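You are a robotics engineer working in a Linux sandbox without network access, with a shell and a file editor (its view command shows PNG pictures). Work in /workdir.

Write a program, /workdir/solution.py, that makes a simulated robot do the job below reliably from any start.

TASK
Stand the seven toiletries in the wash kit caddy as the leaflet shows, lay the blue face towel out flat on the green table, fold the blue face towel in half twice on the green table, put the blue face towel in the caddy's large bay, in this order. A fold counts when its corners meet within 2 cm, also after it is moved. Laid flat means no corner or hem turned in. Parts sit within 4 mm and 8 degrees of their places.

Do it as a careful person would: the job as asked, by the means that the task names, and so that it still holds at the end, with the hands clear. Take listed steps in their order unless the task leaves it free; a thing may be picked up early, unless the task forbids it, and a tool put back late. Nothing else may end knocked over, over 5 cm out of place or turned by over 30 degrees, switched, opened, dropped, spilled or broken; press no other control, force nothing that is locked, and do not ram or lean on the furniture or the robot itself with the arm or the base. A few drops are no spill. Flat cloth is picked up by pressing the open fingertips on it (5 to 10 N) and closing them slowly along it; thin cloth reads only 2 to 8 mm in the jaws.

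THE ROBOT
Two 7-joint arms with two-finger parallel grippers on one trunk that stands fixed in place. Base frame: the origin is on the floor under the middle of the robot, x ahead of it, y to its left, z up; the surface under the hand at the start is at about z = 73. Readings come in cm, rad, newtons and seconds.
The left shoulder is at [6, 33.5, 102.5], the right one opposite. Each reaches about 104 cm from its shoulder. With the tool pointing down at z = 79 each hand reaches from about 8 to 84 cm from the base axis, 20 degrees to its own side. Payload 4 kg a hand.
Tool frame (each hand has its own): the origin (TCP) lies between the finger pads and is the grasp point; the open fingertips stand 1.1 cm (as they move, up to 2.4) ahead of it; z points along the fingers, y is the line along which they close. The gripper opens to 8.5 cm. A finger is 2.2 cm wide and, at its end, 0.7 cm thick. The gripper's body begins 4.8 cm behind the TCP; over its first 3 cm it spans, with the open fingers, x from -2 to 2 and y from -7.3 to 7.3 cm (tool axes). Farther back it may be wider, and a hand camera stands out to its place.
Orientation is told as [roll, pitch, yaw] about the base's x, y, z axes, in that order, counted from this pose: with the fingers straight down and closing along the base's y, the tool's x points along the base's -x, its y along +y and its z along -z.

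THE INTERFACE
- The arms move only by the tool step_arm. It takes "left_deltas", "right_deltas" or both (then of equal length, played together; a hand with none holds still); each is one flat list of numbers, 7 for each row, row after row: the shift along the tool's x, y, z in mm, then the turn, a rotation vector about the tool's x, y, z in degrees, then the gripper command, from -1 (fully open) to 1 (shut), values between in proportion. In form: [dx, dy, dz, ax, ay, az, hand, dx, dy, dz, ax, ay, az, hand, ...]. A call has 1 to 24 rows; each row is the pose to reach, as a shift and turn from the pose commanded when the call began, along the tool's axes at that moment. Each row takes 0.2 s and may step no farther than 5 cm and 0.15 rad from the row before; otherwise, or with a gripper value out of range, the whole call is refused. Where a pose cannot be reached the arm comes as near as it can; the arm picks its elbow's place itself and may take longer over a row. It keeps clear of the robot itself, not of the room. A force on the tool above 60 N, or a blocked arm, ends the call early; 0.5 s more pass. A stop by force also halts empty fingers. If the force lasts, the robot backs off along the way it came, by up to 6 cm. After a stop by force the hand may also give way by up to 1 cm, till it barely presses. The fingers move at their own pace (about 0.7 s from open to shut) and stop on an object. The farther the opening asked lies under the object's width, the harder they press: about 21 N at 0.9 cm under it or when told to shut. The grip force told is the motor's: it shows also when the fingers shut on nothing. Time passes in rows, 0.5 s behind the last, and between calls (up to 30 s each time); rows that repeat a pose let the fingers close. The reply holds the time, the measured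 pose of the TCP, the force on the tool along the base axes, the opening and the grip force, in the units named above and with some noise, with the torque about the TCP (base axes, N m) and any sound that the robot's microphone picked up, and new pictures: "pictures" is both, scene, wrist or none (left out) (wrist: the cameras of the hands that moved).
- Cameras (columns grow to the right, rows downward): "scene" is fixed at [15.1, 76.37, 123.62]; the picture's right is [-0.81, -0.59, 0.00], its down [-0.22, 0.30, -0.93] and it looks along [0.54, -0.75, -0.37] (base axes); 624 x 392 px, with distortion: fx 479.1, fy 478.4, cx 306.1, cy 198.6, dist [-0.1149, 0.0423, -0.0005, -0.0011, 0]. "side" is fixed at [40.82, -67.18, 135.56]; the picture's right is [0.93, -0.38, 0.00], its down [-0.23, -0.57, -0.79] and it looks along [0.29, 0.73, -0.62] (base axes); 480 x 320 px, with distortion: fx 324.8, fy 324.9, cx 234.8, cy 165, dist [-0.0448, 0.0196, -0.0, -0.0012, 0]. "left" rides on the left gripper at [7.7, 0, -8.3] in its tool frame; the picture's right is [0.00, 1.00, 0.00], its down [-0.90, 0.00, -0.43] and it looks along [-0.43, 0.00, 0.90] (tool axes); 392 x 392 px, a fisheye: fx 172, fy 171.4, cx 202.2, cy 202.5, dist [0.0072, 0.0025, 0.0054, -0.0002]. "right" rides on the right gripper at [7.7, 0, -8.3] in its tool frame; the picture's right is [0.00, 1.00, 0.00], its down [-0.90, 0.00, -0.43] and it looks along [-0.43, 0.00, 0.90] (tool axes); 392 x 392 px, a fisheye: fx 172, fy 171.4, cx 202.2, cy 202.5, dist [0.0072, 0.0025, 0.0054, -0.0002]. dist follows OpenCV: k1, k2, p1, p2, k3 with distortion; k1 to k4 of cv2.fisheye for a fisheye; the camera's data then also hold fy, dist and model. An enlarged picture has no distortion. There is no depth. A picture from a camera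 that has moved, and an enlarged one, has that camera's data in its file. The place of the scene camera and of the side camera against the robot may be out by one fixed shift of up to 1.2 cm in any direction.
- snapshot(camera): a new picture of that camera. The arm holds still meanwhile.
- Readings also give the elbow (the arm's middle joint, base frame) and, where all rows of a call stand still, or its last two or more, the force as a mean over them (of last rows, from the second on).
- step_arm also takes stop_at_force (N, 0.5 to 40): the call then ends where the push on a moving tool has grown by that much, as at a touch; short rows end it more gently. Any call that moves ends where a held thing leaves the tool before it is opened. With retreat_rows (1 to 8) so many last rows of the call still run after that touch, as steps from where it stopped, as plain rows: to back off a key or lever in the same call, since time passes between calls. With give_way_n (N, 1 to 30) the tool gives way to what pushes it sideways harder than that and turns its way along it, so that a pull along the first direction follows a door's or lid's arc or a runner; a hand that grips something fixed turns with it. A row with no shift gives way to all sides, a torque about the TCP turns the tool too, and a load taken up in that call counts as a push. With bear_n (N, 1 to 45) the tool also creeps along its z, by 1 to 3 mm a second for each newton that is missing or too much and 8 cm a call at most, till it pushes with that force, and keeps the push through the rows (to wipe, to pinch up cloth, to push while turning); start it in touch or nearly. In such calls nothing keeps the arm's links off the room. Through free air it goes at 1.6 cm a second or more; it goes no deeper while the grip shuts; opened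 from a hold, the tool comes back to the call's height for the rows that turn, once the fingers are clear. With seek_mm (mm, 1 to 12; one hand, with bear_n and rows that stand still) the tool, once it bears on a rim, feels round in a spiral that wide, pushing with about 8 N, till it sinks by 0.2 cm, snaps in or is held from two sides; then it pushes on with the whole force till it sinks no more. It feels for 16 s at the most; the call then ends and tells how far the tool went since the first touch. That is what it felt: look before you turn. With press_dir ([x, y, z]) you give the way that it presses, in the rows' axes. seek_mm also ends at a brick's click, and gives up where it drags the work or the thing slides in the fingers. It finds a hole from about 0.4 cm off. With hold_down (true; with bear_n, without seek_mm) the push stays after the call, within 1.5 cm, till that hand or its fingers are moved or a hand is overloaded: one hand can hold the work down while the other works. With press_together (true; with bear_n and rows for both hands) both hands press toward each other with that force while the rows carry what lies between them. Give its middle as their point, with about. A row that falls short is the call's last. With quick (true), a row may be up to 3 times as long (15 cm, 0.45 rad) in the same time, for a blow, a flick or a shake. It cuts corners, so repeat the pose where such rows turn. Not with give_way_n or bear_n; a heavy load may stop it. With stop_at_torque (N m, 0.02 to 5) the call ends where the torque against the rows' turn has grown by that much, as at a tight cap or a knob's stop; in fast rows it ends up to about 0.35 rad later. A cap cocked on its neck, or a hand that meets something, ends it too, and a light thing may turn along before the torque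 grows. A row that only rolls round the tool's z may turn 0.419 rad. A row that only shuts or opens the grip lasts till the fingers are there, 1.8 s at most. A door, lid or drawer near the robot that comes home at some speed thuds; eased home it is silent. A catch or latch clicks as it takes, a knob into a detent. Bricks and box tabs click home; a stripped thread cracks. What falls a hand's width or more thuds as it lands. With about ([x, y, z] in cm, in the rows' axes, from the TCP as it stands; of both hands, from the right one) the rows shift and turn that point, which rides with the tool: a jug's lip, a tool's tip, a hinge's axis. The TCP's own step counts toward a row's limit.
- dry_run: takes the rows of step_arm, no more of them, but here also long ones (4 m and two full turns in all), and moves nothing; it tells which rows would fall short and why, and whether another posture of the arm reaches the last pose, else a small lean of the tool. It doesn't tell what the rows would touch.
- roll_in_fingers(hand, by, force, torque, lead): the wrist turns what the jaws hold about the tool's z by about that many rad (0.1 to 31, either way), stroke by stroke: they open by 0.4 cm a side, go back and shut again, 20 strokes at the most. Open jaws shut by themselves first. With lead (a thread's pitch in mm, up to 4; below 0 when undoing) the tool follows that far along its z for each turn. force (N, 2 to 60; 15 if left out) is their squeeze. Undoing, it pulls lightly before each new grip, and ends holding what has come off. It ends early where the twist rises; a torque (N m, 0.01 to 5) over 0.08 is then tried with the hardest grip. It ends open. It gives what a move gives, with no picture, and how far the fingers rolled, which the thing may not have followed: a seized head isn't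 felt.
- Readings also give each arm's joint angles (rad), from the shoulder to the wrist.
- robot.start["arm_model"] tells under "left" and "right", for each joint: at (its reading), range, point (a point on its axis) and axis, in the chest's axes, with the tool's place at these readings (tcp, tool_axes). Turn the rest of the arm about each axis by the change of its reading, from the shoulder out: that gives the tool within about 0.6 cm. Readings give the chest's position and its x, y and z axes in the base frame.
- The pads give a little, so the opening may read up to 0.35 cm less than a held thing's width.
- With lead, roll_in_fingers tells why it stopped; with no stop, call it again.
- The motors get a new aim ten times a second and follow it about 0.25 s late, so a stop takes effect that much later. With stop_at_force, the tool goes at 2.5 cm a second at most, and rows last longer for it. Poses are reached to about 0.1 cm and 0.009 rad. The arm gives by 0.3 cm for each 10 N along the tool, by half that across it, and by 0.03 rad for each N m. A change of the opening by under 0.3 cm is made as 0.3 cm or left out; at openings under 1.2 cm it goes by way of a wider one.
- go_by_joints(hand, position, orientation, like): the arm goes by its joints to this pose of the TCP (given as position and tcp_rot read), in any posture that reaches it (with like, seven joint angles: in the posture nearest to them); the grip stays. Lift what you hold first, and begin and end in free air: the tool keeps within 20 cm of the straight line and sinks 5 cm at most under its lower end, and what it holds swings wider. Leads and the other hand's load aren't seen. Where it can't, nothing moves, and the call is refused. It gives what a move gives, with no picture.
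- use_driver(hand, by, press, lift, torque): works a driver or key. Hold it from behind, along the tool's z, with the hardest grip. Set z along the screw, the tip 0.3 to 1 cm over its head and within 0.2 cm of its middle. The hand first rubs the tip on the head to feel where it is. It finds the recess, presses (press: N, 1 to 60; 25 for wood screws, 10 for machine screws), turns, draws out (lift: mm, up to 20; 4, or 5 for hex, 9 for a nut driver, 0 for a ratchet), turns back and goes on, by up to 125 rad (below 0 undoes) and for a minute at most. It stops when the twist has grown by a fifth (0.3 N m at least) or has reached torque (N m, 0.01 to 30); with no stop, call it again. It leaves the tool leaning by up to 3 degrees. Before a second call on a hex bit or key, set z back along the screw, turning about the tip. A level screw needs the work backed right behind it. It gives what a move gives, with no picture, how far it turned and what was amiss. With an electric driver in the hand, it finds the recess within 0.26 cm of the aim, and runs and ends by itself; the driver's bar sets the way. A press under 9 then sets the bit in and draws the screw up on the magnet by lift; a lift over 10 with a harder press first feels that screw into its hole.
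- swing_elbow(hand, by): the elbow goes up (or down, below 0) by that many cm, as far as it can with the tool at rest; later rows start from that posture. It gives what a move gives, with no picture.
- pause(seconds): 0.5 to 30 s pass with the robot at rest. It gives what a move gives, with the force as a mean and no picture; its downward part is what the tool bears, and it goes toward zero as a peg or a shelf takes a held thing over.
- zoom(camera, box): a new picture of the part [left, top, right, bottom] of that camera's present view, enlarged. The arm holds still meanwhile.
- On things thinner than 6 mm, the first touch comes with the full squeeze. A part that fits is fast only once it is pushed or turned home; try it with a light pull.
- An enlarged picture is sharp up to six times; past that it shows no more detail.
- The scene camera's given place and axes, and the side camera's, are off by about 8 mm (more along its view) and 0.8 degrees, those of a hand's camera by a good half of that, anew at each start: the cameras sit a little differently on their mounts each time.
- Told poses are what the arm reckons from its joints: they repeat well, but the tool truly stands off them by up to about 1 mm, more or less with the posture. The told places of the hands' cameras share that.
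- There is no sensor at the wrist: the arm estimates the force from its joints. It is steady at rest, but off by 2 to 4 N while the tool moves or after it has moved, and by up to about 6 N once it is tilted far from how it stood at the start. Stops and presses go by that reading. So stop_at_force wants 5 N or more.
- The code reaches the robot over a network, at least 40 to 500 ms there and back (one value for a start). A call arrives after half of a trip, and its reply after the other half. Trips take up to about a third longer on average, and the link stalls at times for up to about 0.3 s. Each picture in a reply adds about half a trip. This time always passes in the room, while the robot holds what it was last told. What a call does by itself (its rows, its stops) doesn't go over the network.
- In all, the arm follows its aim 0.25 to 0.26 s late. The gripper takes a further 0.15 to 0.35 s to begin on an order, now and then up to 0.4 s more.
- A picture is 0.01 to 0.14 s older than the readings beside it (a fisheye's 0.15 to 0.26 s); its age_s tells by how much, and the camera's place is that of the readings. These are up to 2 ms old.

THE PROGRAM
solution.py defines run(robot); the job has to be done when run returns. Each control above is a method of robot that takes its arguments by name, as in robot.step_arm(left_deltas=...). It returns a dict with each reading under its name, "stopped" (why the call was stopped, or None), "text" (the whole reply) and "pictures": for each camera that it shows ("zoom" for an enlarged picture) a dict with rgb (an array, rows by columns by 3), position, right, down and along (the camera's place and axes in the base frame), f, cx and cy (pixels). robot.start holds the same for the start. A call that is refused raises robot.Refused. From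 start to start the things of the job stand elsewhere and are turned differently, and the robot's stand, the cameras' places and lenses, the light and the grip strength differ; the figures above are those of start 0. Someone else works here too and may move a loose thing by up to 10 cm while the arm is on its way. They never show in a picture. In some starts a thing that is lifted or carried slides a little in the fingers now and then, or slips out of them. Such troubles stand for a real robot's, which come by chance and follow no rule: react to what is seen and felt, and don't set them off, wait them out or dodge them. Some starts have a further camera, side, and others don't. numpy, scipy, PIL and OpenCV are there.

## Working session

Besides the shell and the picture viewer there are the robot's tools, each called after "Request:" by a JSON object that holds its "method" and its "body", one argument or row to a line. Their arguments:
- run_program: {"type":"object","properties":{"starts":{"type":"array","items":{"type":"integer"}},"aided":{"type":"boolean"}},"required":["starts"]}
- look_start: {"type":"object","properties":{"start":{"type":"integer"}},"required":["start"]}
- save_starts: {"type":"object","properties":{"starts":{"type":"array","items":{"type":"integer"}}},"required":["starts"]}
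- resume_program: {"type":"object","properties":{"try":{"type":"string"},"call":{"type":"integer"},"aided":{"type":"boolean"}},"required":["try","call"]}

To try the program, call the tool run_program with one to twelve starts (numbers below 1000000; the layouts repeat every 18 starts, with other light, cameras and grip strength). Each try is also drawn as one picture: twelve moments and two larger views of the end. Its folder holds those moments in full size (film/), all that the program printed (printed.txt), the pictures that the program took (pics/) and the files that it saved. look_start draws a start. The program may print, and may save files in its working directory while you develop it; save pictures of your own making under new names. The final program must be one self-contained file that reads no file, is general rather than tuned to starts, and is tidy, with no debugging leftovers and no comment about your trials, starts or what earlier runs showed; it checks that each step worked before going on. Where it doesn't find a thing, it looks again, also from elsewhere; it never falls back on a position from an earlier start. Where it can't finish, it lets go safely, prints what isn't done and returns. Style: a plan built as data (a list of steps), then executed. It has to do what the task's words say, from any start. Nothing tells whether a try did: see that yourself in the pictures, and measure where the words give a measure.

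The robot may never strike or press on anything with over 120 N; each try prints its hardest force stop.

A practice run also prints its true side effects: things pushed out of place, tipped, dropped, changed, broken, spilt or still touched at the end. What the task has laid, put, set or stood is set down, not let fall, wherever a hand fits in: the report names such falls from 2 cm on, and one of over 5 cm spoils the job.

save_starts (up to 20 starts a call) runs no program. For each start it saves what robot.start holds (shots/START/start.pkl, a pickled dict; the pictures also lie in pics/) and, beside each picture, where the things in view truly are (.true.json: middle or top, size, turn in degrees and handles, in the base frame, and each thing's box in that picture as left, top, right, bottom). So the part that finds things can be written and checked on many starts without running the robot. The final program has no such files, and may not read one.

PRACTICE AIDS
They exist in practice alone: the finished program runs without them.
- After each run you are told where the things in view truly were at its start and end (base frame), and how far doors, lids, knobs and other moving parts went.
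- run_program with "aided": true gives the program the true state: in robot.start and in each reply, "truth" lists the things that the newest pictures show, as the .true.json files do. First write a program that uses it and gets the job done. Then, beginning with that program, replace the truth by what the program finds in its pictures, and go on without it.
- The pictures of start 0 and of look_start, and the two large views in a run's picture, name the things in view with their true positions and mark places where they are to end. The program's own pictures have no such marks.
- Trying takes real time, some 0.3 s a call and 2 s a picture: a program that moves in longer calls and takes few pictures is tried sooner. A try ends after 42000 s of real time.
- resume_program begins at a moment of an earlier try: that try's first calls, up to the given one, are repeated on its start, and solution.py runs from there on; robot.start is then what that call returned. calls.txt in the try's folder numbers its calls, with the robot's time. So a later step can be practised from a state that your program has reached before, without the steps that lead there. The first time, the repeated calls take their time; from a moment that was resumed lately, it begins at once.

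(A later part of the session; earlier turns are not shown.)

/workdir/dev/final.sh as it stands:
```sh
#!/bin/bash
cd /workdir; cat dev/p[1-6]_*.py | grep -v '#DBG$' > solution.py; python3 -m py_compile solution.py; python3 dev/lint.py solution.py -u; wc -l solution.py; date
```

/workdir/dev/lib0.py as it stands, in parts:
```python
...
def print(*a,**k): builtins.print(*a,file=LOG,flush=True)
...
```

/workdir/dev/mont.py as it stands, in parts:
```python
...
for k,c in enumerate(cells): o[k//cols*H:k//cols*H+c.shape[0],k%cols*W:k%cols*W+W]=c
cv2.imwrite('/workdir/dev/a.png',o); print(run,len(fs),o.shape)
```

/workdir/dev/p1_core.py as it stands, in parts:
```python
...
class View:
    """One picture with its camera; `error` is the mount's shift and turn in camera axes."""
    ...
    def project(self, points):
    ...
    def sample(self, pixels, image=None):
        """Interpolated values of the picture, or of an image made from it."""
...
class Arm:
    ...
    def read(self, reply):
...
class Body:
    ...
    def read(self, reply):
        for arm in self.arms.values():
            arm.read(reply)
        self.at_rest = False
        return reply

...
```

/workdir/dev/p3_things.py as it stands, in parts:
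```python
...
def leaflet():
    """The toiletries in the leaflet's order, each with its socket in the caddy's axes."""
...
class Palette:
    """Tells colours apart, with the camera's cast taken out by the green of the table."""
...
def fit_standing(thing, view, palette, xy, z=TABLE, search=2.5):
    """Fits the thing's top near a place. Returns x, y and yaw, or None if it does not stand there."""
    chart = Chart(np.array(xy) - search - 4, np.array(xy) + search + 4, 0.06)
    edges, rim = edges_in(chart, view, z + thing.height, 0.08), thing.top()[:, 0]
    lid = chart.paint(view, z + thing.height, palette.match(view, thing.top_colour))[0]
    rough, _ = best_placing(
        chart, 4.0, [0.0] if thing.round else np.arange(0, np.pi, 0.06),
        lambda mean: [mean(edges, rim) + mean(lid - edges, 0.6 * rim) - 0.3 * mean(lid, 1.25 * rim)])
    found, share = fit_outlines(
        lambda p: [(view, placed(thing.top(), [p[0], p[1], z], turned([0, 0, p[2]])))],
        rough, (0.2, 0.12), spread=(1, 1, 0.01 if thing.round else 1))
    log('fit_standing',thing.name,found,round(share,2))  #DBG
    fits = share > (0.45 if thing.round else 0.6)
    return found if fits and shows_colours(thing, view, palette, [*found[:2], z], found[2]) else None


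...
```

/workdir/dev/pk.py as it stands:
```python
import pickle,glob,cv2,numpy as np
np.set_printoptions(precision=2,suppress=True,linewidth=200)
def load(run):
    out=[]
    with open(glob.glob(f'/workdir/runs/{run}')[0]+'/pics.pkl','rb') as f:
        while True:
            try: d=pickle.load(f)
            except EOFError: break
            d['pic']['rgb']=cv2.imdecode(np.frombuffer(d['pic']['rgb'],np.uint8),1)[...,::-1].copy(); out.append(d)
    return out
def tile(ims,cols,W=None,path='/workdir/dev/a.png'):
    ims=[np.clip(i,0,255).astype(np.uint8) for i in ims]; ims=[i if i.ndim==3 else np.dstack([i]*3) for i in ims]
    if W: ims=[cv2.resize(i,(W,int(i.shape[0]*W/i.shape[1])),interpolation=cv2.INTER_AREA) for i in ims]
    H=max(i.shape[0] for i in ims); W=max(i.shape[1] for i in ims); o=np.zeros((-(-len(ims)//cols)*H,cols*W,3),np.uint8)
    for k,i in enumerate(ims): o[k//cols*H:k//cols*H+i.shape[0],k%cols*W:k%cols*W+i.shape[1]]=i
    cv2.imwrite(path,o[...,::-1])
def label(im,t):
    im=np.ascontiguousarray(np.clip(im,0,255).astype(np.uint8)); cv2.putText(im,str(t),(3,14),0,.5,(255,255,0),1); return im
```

View /workdir/runs/022_start306/film.png

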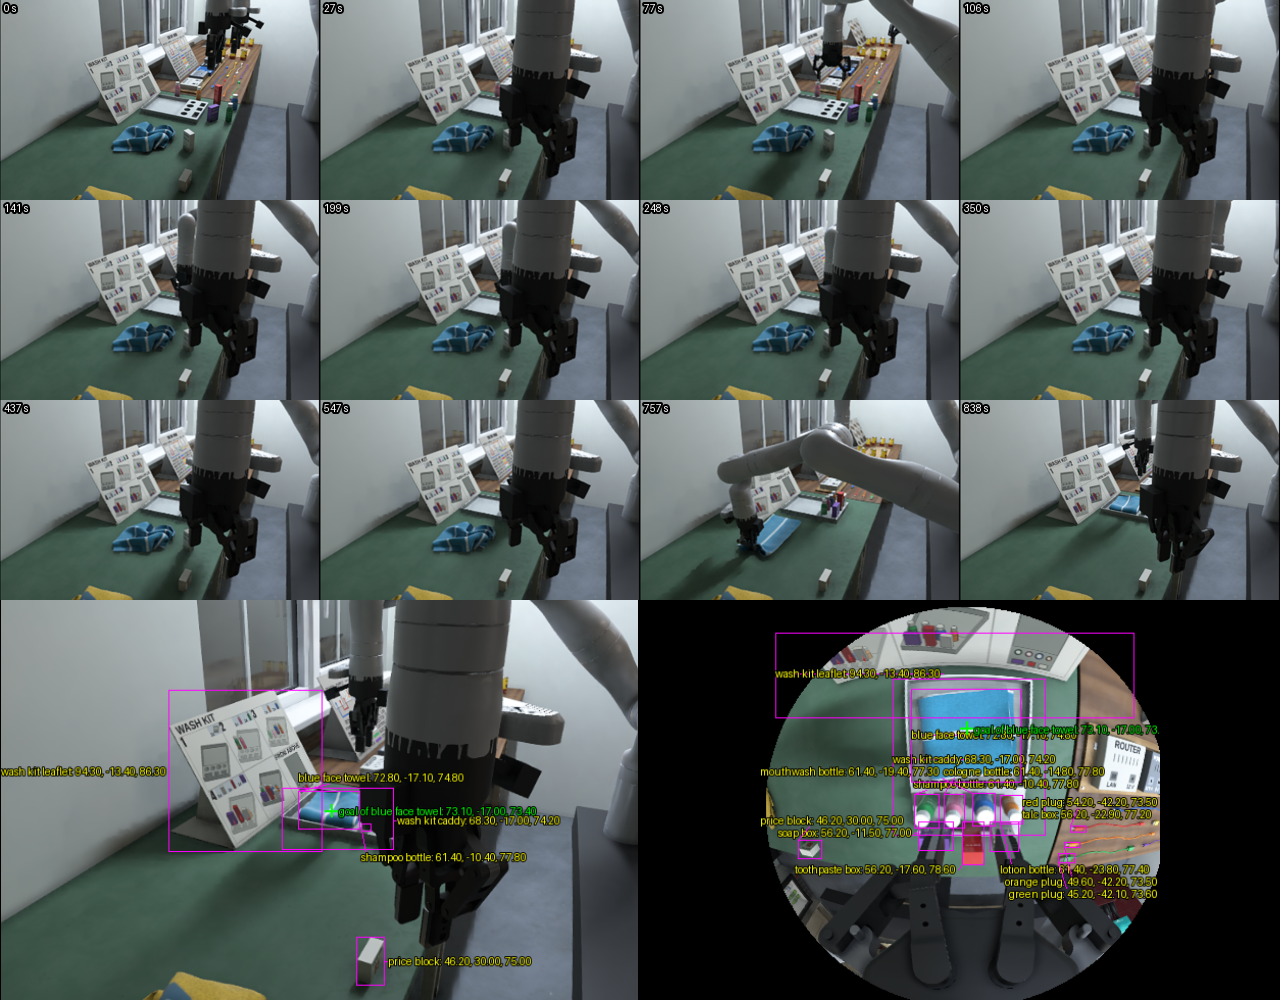

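```bash
cd /workdir && cat > dev/m022.py <<'E'
import numpy as np, itertools
S=np.array([(-6.9,6.6),(-6.9,2.1),(-6.9,-2.4),(-6.9,-6.8),(-12.1,5.6),(-12.1,-0.6),(-12.1,-6.0)])
D={
300:((70.7,-20.6,-95),[(64.5,-13.5),(64.0,-17.8),(63.7,-22.4),(63.2,-26.7),(59.2,-14.0),(58.6,-20.2),(58.1,-25.5)],(85,-95,85),[[81.4,-29.0,73.7],[81.0,-28.2,73.7],[81.4,-27.2,73.7],[81.5,-28.4,75.3]]),
301:((58.3,-17,-90),[(51.4,-10.4),(51.3,-14.9),(51.4,-19.4),(51.4,-23.9),(46.1,-11.4),(46.2,-17.7),(46.1,-23.0)],(-90,-90,90),[[68.9,-24.7,74.8],[68.6,-24.9,74.0],[68.7,-24.1,73.7],[68.1,-23.4,76.0]]),
302:((62.3,-31.4,-84),[(54.8,-25.7),(55.3,-30.1),(55.7,-34.6),(56.2,-38.8),(49.6,-27.1),(50.3,-33.3),(50.9,-38.7)],(96,-84,-84),[[73.8,-38.4,74.5],[73.3,-38.2,74.0],[73.6,-37.4,73.7],[73.5,-37.2,75.7]]),
303:((63.6,-19.8,-90),[(56.7,-13.2),(56.7,-17.7),(56.7,-22.2),(56.8,-26.8),(51.4,-14.2),(51.4,-20.5),(51.6,-25.8)],(-90,90,90),[[74.5,-27.8,74.5],[74.4,-27.1,74.1],[74.3,-26.5,73.7],[74.3,-26.5,75.9]]),
304:((63.7,-26,-89),[(56.7,-19.4),(56.8,-24.0),(56.8,-28.4),(56.8,-32.8),(51.5,-20.5),(51.7,-26.8),(51.6,-32.2)],(91,90,91),[[74.0,-34.8,74.0],[73.6,-33.9,73.8],[74.0,-32.9,73.7],[74.0,-33.7,75.8]]),
305:((63.8,-21.5,-90),[(56.9,-15.0),(57.0,-19.5),(56.9,-24.0),(57.0,-28.3),(51.6,-16.1),(51.7,-22.3),(51.8,-27.6)],(-89,-90,-89),[[74.7,-29.3,74.8],[74.4,-29.1,74.2],[74.1,-29.3,73.7],[74.2,-28.5,75.8]]),
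306:((68.3,-17,-90),[(61.4,-10.4),(61.4,-14.8),(61.4,-19.4),(61.4,-23.8),(56.2,-11.5),(56.2,-17.6),(56.2,-22.9)],(-90,-90,-90),[[80.1,-23.8,74.7],[79.9,-23.7,74.0],[79.8,-22.9,73.7],[80.1,-22.7,75.9]]),
307:((58.5,-25,-88),[(51.4,-18.6),(51.5,-23.1),(51.7,-27.6),(51.9,-32.0),(46.2,-19.8),(46.5,-26.0),(46.6,-31.4)],(92,92,-88),[[69.5,-32.5,74.5],[69.1,-31.9,74.1],[69.3,-31.2,73.7],[69.1,-31.2,75.9]]),
308:((57.4,-16,-89),[(50.5,-9.4),(50.5,-14.0),(50.6,-18.5),(50.6,-22.9),(45.2,-10.6),(45.3,-16.8),(45.4,-22.2)],(91,-89,91),[[68.9,-23.8,74.6],[68.8,-23.8,74.0],[69.0,-23.0,73.7],[69.0,-22.5,76.0]]),
309:((58.5,-29.1,-93),[(51.9,-22.1),(51.6,-26.6),(51.4,-31.1),(51.2,-35.4),(46.7,-22.7),(46.3,-29.0),(45.9,-34.3)],(87,-94,87),[[68.2,-38.5,74.3],[68.2,-37.7,74.0],[68.1,-36.7,73.7],[68.5,-37.3,75.8]]),
310:((63.5,-25.8,-93),[(56.9,-18.9),(56.8,-23.3),(56.3,-27.9),(56.2,-32.3),(51.7,-19.5),(51.3,-25.8),(51.0,-31.3)],(-93,87,-93),[[73.9,-34.5,74.5],[74.0,-34.0,74.1],[74.0,-33.3,73.7],[73.7,-33.3,75.6]]),
311:((58.3,-27,-90),[(51.4,-20.4),(51.4,-24.8),(51.4,-29.5),(51.4,-33.8),(46.2,-21.4),(46.3,-27.5),(46.1,-33.0)],(-90,-90,-90),[[69.4,-34.5,74.7],[68.6,-35.1,74.0],[69.1,-34.3,73.7],[69.3,-33.9,76.0]]),
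}
def report(D):
  for s,(c,p,y,k) in D.items():
    a=np.radians(c[2]+90); R=np.array([[np.cos(a),-np.sin(a)],[np.sin(a),np.cos(a)]])
    e=np.linalg.norm((np.array(p)-c[:2])@R-S,axis=1).max(); k=np.array(k)
    H=np.linalg.norm(k[:,None,:2]-k[None,:,:2],axis=2); T=np.linalg.norm(k[:,None]-k[None],axis=2)
    print(s,f'socket {e:.2f} yaw',max(abs((v-c[2]+90)%180-90) for v in y),f'corners plan {H.max():.2f}  3D {T.max():.2f}  3D 03,12,01,32',np.round([T[0,3],T[1,2],T[0,1],T[3,2]],1),' rel c2 y: c1,c0,c3',np.round(((k[[1,0,3],:2]-k[2,:2])@R).T,1).tolist())
if __name__=='__main__': report(D)
E
python3 dev/m022.py; ls runs/022_start300/pics | tail -4
```

```text
300 socket 0.12 yaw 0 corners plan 1.80  3D 2.00  3D 03,12,01,32 [1.7 1.1 0.9 2. ]  rel c2 y: c1,c0,c3 [[-0.3, 0.2, 0.2], [-1.0, -1.8, -1.2]]
301 socket 0.10 yaw 0 corners plan 1.58  3D 2.55  3D 03,12,01,32 [1.9 0.9 0.9 2.5]  rel c2 y: c1,c0,c3 [[-0.1, 0.2, -0.6], [-0.8, -0.6, 0.7]]
302 socket 0.15 yaw 0 corners plan 1.24  3D 2.01  3D 03,12,01,32 [1.7 0.9 0.7 2. ]  rel c2 y: c1,c0,c3 [[-0.4, 0.1, -0.1], [-0.8, -1.0, 0.2]]
303 socket 0.22 yaw 0 corners plan 1.32  3D 2.20  3D 03,12,01,32 [1.9 0.7 0.8 2.2]  rel c2 y: c1,c0,c3 [[0.1, 0.2, 0.0], [-0.6, -1.3, 0.0]]
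304 socket 0.17 yaw 1 corners plan 1.90  3D 2.25  3D 03,12,01,32 [2.1 1.1 1.  2.2]  rel c2 y: c1,c0,c3 [[-0.4, -0.0, -0.0], [-1.0, -1.9, -0.8]]
305 socket 0.22 yaw 1 corners plan 0.94  3D 2.25  3D 03,12,01,32 [1.4 0.6 0.7 2.2]  rel c2 y: c1,c0,c3 [[0.3, 0.6, 0.1], [0.2, 0.0, 0.8]]
306 socket 0.10 yaw 0 corners plan 1.10  3D 2.23  3D 03,12,01,32 [1.6 0.9 0.7 2.2]  rel c2 y: c1,c0,c3 [[0.1, 0.3, 0.3], [-0.8, -0.9, 0.2]]
307 socket 0.07 yaw 0 corners plan 1.36  3D 2.21  3D 03,12,01,32 [2.  0.8 0.8 2.2]  rel c2 y: c1,c0,c3 [[-0.2, 0.2, -0.2], [-0.7, -1.3, 0.0]]
308 socket 0.17 yaw 0 corners plan 1.32  3D 2.39  3D 03,12,01,32 [1.9 0.9 0.6 2.4]  rel c2 y: c1,c0,c3 [[-0.2, -0.1, 0.0], [-0.8, -0.8, 0.5]]
309 socket 0.26 yaw 1 corners plan 1.80  3D 2.22  3D 03,12,01,32 [1.9 1.  0.9 2.2]  rel c2 y: c1,c0,c3 [[0.2, 0.2, 0.4], [-1.0, -1.8, -0.6]]
310 socket 0.19 yaw 0 corners plan 1.22  3D 1.92  3D 03,12,01,32 [1.6 0.8 0.6 1.9]  rel c2 y: c1,c0,c3 [[0.0, -0.0, -0.3], [-0.7, -1.2, -0.0]]
311 socket 0.14 yaw 0 corners plan 1.39  3D 2.44  3D 03,12,01,32 [1.4 1.  1.2 2.3]  rel c2 y: c1,c0,c3 [[-0.5, 0.3, 0.2], [-0.8, -0.2, 0.4]]
447_zoom.json
447_zoom.png
465_zoom.json
465_zoom.png
```

```bash
cd /workdir; sed -n 1,3p runs/022_start300/calls.txt | cut -c1-200; tail -3 runs/022_start300/calls.txt | cut -c1-200; cat runs/022_start300/pics/465_zoom.json | head -c 600; echo; ls runs/022_start300/pics/*.png | tail -22 | xargs -n1 basename | tr '\n' ' '
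```

```text
1 4.8 s go_by_joints
2 6.9 s step_arm
3 8.0 s pause
420 628.9 s step_arm
421 630.0 s pause
422 630.0 s zoom
{"position": [75.61, -20.95, 102.41], "right": [0.0046, -1.0, 0.0013], "down": [-0.9024, -0.0036, 0.4309], "along": [-0.4309, -0.0032, -0.9024], "f": 311.9, "cx": 191.7, "cy": 388.4, "age_s": 0.218}
327_zoom.png 332_zoom.png 333_zoom.png 354_zoom.png 358_zoom.png 364_zoom.png 365_zoom.png 383_zoom.png 387_zoom.png 391_zoom.png 392_zoom.png 401_zoom.png 402_zoom.png 410_zoom.png 414_zoom.png 418_zoom.png 427_zoom.png 435_zoom.png 438_zoom.png 444_zoom.png 447_zoom.png 465_zoom.png 
```

```bash
cd /workdir && cat > dev/stages.py <<'E'
# top-down warps of the towel stages of an unaided run: stages.py run -> dev/a.png
import sys,glob,json,numpy as np,cv2
def load(f):
    j=json.load(open(f[:-3]+'json')); j['f_']=f; return j
def warp(j,mid,z,half,n):
    im=cv2.imread(j['f_']); A=np.array([j['right'],j['down'],j['along']]).T
    t=np.linspace(half,-half,n); X,Y=np.meshgrid(mid[0]+t,mid[1]+t,indexing='ij')
    L=(np.dstack([X,Y,0*X+z])-j['position'])@A
    return cv2.remap(cv2.GaussianBlur(im,(0,0),0.8),np.float32(L[...,0]/L[...,2]*j['f']+j['cx']),np.float32(L[...,1]/L[...,2]*j['f']+j['cy']),cv2.INTER_LINEAR)
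rows=[]
for r in sorted(glob.glob('runs/'+sys.argv[1]+'_*')):
    J=[load(f) for f in sorted(glob.glob(r+'/pics/*_zoom.png'),key=lambda f:int(f.split('/')[-1].split('_')[0]))]
    pairs=[(a,b) for a,b in zip(J,J[1:]) if abs(a['position'][2]-104)<2 and abs(b['position'][2]-104)<2 and abs(a['position'][1]-b['position'][1]-34)<3]
    T=[]
    for (a,b),half,z in zip(pairs[-3:],(18,17,11),(73.3,74,75)):
        mid=(np.array(a['position'])+b['position'])[:2]/2-[2,0]; T.append(warp(b,mid,z,half,160))
    T.append(warp(J[-1],J[-1]['position'][:2],75.2,11,160)); row=np.hstack(T)
    cv2.putText(row,r.split('start')[1]+f' ({len(pairs)})',(2,12),0,0.45,(0,255,255),1); rows.append(row)
if len(rows)%2: rows.append(0*rows[0])
cv2.imwrite('dev/a.png',np.vstack([np.hstack(rows[i:i+2]) for i in range(0,len(rows),2)]))
E
python3 dev/stages.py 022
```

```text
(no output)
```

View /workdir/dev/a.png

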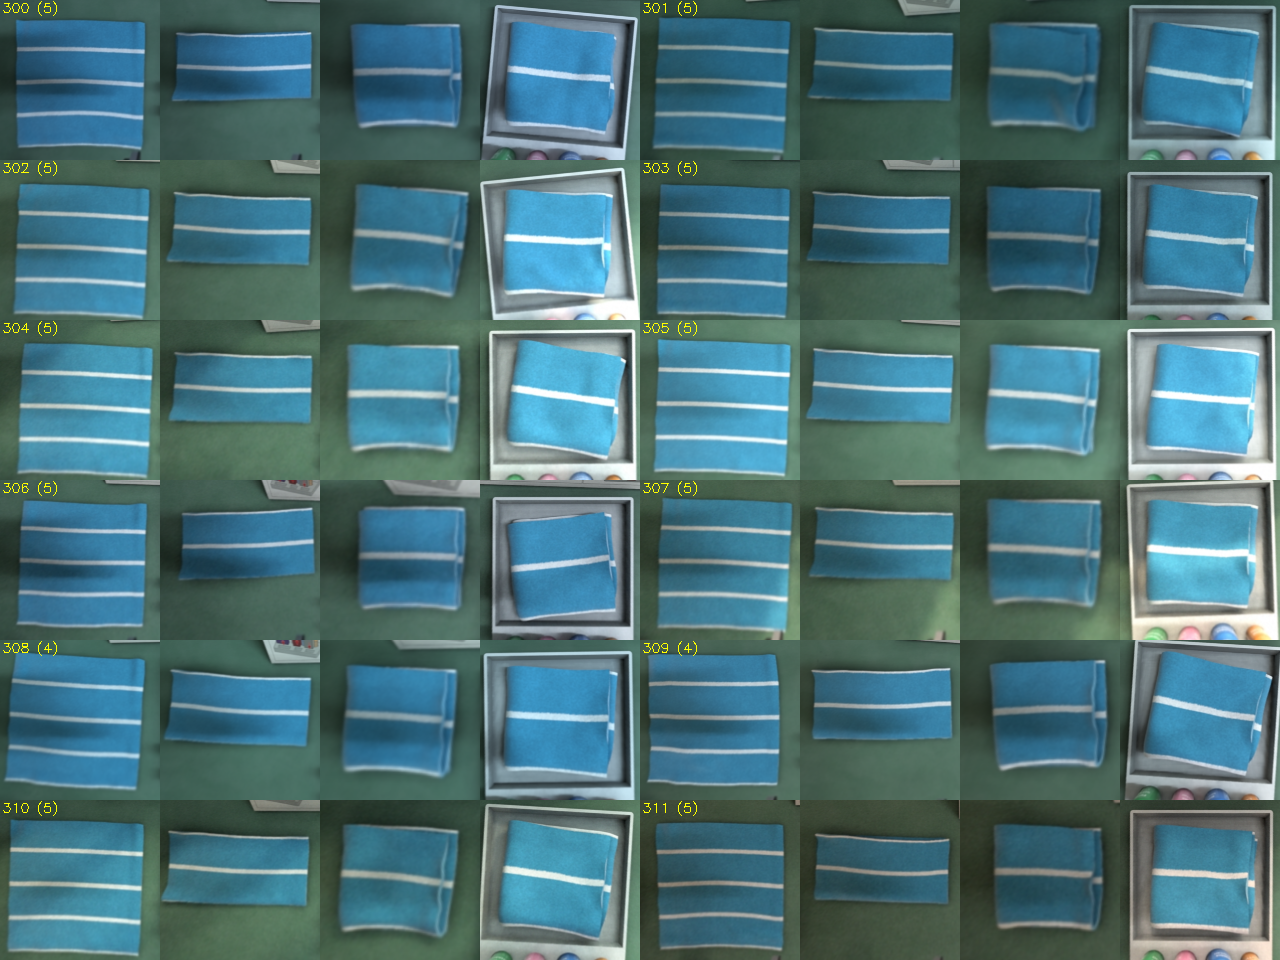

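```bash
cd /workdir && cat > dev/t30.py <<'E'
import sys; sys.argv=['x','022']
exec(open('dev/stages.py').read().split('rows=[]')[0])
def pics(r): return [load(f) for f in sorted(glob.glob(r+'/pics/*_zoom.png'),key=lambda f:int(f.split('/')[-1].split('_')[0]))]
J=pics('runs/022_start301')
pairs=[(a,b) for a,b in zip(J,J[1:]) if abs(a['position'][2]-104)<2 and abs(b['position'][2]-104)<2 and abs(a['position'][1]-b['position'][1]-34)<3]
a,b=pairs[-1]; mid=(np.array(a['position'])+b['position'])[:2]/2-[2,0]
T=[warp(j,mid,z,10,300) for j,z in ((a,75.3),(b,75.3),(b,73.6),(J[-2],75.3))]
for t in T: cv2.line(t,(10,290),(40,290),(0,255,255),2)
J=pics('runs/022_start306'); K=[j for j in J if abs(j['position'][1]-11.9)<12 and j['position'][2]<102 and abs(j['position'][0]-51.5)<12]
print([(j['f_'].split('/')[-1],j['position']) for j in K])
U=[cv2.resize(cv2.imread(j['f_']),(200,200),interpolation=cv2.INTER_AREA) for j in K[:6]]; U+=[0*U[0]]*(6-len(U))
cv2.imwrite('dev/a.png',np.vstack([np.hstack(T),np.hstack(U)]))
E
python3 dev/t30.py
```

```text
[('282_zoom.png', [50.85, 11.3, 98.37]), ('288_zoom.png', [51.5, 11.81, 98.95]), ('293_zoom.png', [51.55, 11.8, 98.99]), ('307_zoom.png', [51.54, 20.87, 100.92]), ('310_zoom.png', [51.38, 11.88, 98.94]), ('314_zoom.png', [55.8, 18.34, 92.33]), ('318_zoom.png', [55.62, 18.28, 86.35])]
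```

View /workdir/dev/a.png

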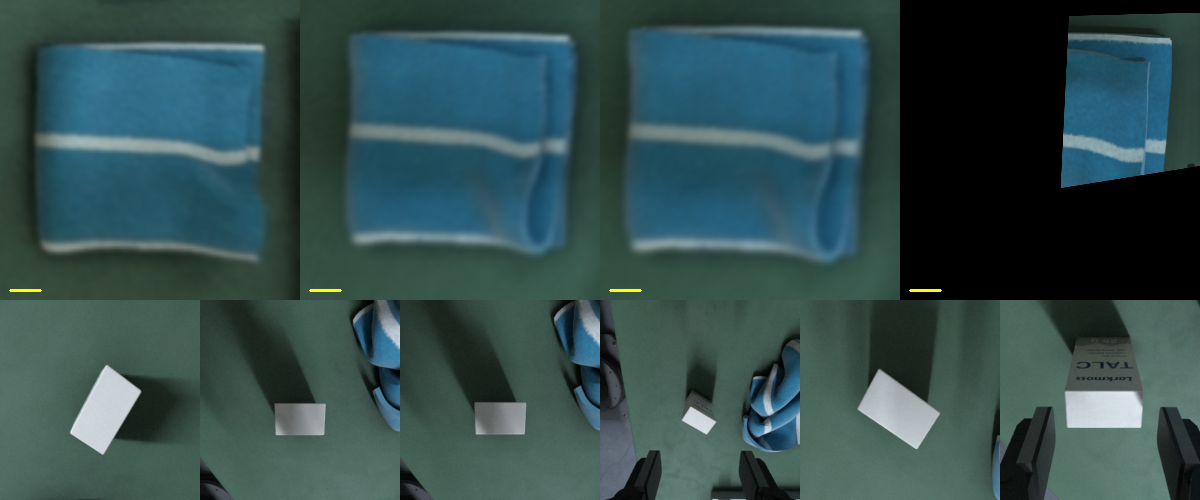

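```bash
cd /workdir && cat dev/off.py; cat > dev/t31.py <<'E'
exec(open('dev/off.py').read())
import json
for n in (282,288,293,310):
    j=json.load(open(f'runs/022_start306/pics/{n}_zoom.json')); j['rgb']=cv2.imread(f'runs/022_start306/pics/{n}_zoom.png')[...,::-1].copy()
    v=View(j); pal=Palette(np.median(j['rgb'].reshape(-1,3),0)); t=leaflet()[5]
    print(n,j['rgb'].shape,'median',np.median(j['rgb'].reshape(-1,3),0),'top',v.sample(v.project(np.array([[51.5,11.9,80.6]]))))
    print(fit_standing(t,v,pal,np.array([51.5,11.9])))
E
python3 dev/t31.py; grep -h -B6 "PRINT.*has moved" runs/01[69]_*/log.txt | grep -v '^#' | cut -c1-140
```

```text
from pk import *
import pickle,time,glob,os
src=''.join(open('/workdir/dev/'+f).read() for f in sorted(os.listdir('/workdir/dev')) if f[0]=='p' and f[1].isdigit())
exec(src)
LOGGED=[]
def log(*a): LOGGED.append(a)
282 (392, 392, 3) median [71. 97. 87.] top [[200.02 208.83 214.55]]
[51.99 12.14  2.57]
288 (392, 392, 3) median [65. 92. 82.] top [[107.53 111.97 111.78]]
[51.56 11.23  2.58]
293 (392, 392, 3) median [63. 88. 79.] top [[101.   107.52 106.28]]
[51.56 11.24  2.58]
310 (392, 392, 3) median [69. 95. 85.] top [[170.09 178.47 182.56]]
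[51.86 11.35  2.58]
slide [0.01 3.17 0.92] 0.92 0.01
SLID [0.11 0.03 7.72]
caddy [0.33 0.09 0.  ] 0.28 54
PRINT stand the soap box in the caddy: the caddy has moved
--
fit_standing toothpaste box [ 56.16 -35.91   2.04] 1.0
colours 0.16 0.18
PRINT stand the toothpaste box in the caddy: the toothpaste box has moved
--
fit_standing toothpaste box [ 56.16 -35.9    2.04] 1.0
colours 0.12 0.15
PRINT stand the toothpaste box in the caddy: the toothpaste box has moved
```

```bash
cd /workdir && echo 'print(LOGGED)' >> dev/t31.py; python3 dev/t31.py | tail -1 | grep -o "'colours'[^)]*)[^)]*)" ; python3 - <<'E'
import glob,re,collections,numpy as np
R=collections.defaultdict(list)
for r in sorted(glob.glob('runs/01[4-9]_*')):
    L=open(r+'/log.txt').read().split('\n')
    for a,b in zip(L,L[1:]):
        if a.startswith('fit_standing') and b.startswith('colours'):
            R[a.split()[1]].append((float(a.split()[-1]),*map(float,b.split()[1:]),r[5:8]+'/'+r[-3:]))
for k,v in R.items():
    rnd=k in('shampoo','cologne','mouthwash','lotion')
    ok=[x for x in v if x[1]>0.65 and (not rnd or x[2]>0.06)]
    print(k,len(v),'ok share pct',np.percentile([x[0] for x in ok],[1,10,50]).round(2),'top',np.percentile([x[1] for x in ok],[0,2,10]).round(2),'body',np.percentile([x[2] for x in ok],[0,2,10]).round(2))
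    print('   rejected',[x for x in v if x not in ok][:14])
E
```

```text
'colours', np.float32(1.0), np.float32(1.0)
'colours', np.float32(0.68), np.float32(0.72)
'colours', np.float32(0.66), np.float32(0.72)
'colours', np.float32(1.0), np.float32(1.0)
shampoo 278 ok share pct [0.72 1.   1.  ] top [1. 1. 1.] body [0.14 0.21 0.34]
   rejected [(1.0, 1.0, 0.0, '014/216'), (1.0, 1.0, 0.0, '014/219'), (0.84, 1.0, 0.03, '014/219'), (0.59, 1.0, 0.0, '014/219'), (1.0, 1.0, 0.02, '014/219'), (0.59, 1.0, 0.0, '014/219'), (0.94, 1.0, 0.04, '014/219'), (0.56, 1.0, 0.01, '014/219'), (0.91, 1.0, 0.03, '014/219'), (0.56, 1.0, 0.01, '014/219'), (1.0, 1.0, 0.03, '014/219'), (0.59, 1.0, 0.01, '014/219'), (0.91, 1.0, 0.03, '014/219'), (0.56, 1.0, 0.0, '014/219')]
cologne 218 ok share pct [0.66 0.8  1.  ] top [1. 1. 1.] body [0.16 0.25 0.4 ]
   rejected []
mouthwash 223 ok share pct [0.59 0.82 1.  ] top [0.83 1.   1.  ] body [0.14 0.15 0.26]
   rejected [(1.0, 1.0, 0.0, '014/216'), (1.0, 1.0, 0.0, '014/216'), (1.0, 1.0, 0.0, '014/216'), (1.0, 1.0, 0.0, '014/216'), (1.0, 1.0, 0.0, '014/216'), (1.0, 1.0, 0.0, '014/216'), (0.62, 1.0, 0.0, '014/221'), (1.0, 1.0, 0.0, '014/221'), (0.47, 1.0, 0.0, '014/221')]
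lotion 239 ok share pct [0.51 0.88 1.  ] top [0.96 1.   1.  ] body [0.1  0.15 0.3 ]
   rejected [(1.0, 0.99, 0.0, '014/216'), (1.0, 0.99, 0.0, '014/216'), (0.75, 1.0, 0.0, '014/216'), (1.0, 0.99, 0.0, '014/216'), (0.66, 1.0, 0.0, '014/216'), (1.0, 0.99, 0.0, '014/216'), (0.72, 1.0, 0.0, '014/216'), (1.0, 1.0, 0.0, '014/216'), (0.69, 1.0, 0.0, '014/216'), (1.0, 1.0, 0.0, '014/216'), (0.72, 1.0, 0.0, '014/216'), (1.0, 1.0, 0.06, '014/218'), (1.0, 1.0, 0.06, '014/218'), (0.88, 0.84, 0.0, '014/222')]
soap 289 ok share pct [0.62 0.84 1.  ] top [0.79 0.9  1.  ] body [0.58 0.88 1.  ]
   rejected [(0.62, 0.65, 0.92, '014/225')]
talc 280 ok share pct [0.62 0.66 1.  ] top [0.69 0.79 0.97] body [0.59 0.72 0.87]
   rejected []
toothpaste 256 ok share pct [0.69 0.88 1.  ] top [0.68 0.97 1.  ] body [0.69 0.93 1.  ]
   rejected [(0.72, 0.5, 0.52, '014/218'), (1.0, 0.55, 0.56, '014/219'), (1.0, 0.16, 0.18, '019/282'), (1.0, 0.12, 0.15, '019/282')]
```

```bash
cd /workdir && python3 - <<'E'
def rep(f,a,b):
    s=open(f).read(); assert s.count(a)==1,(f,a,s.count(a)); open(f,'w').write(s.replace(a,b))
p3='dev/p3_things.py'
rep(p3,'''    """Fits the thing's top near a place. Returns x, y and yaw, or None if it does not stand there."""
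''','''    """Fits the thing's top near a place. Returns x, y and yaw, or None if it does not stand there.

    A box whose whole top fits is known by its size, also where glare or shade hides its colour.
    """
''')
rep(p3,'''    fits = share > (0.45 if thing.round else 0.6)
''','''    if share > 0.9 and not thing.round:
        return found
    fits = share > (0.45 if thing.round else 0.6)
''')
E
dev/final.sh | grep -v "unused local"
```

```text
undefined self in top
2149 solution.py
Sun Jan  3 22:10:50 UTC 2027
```

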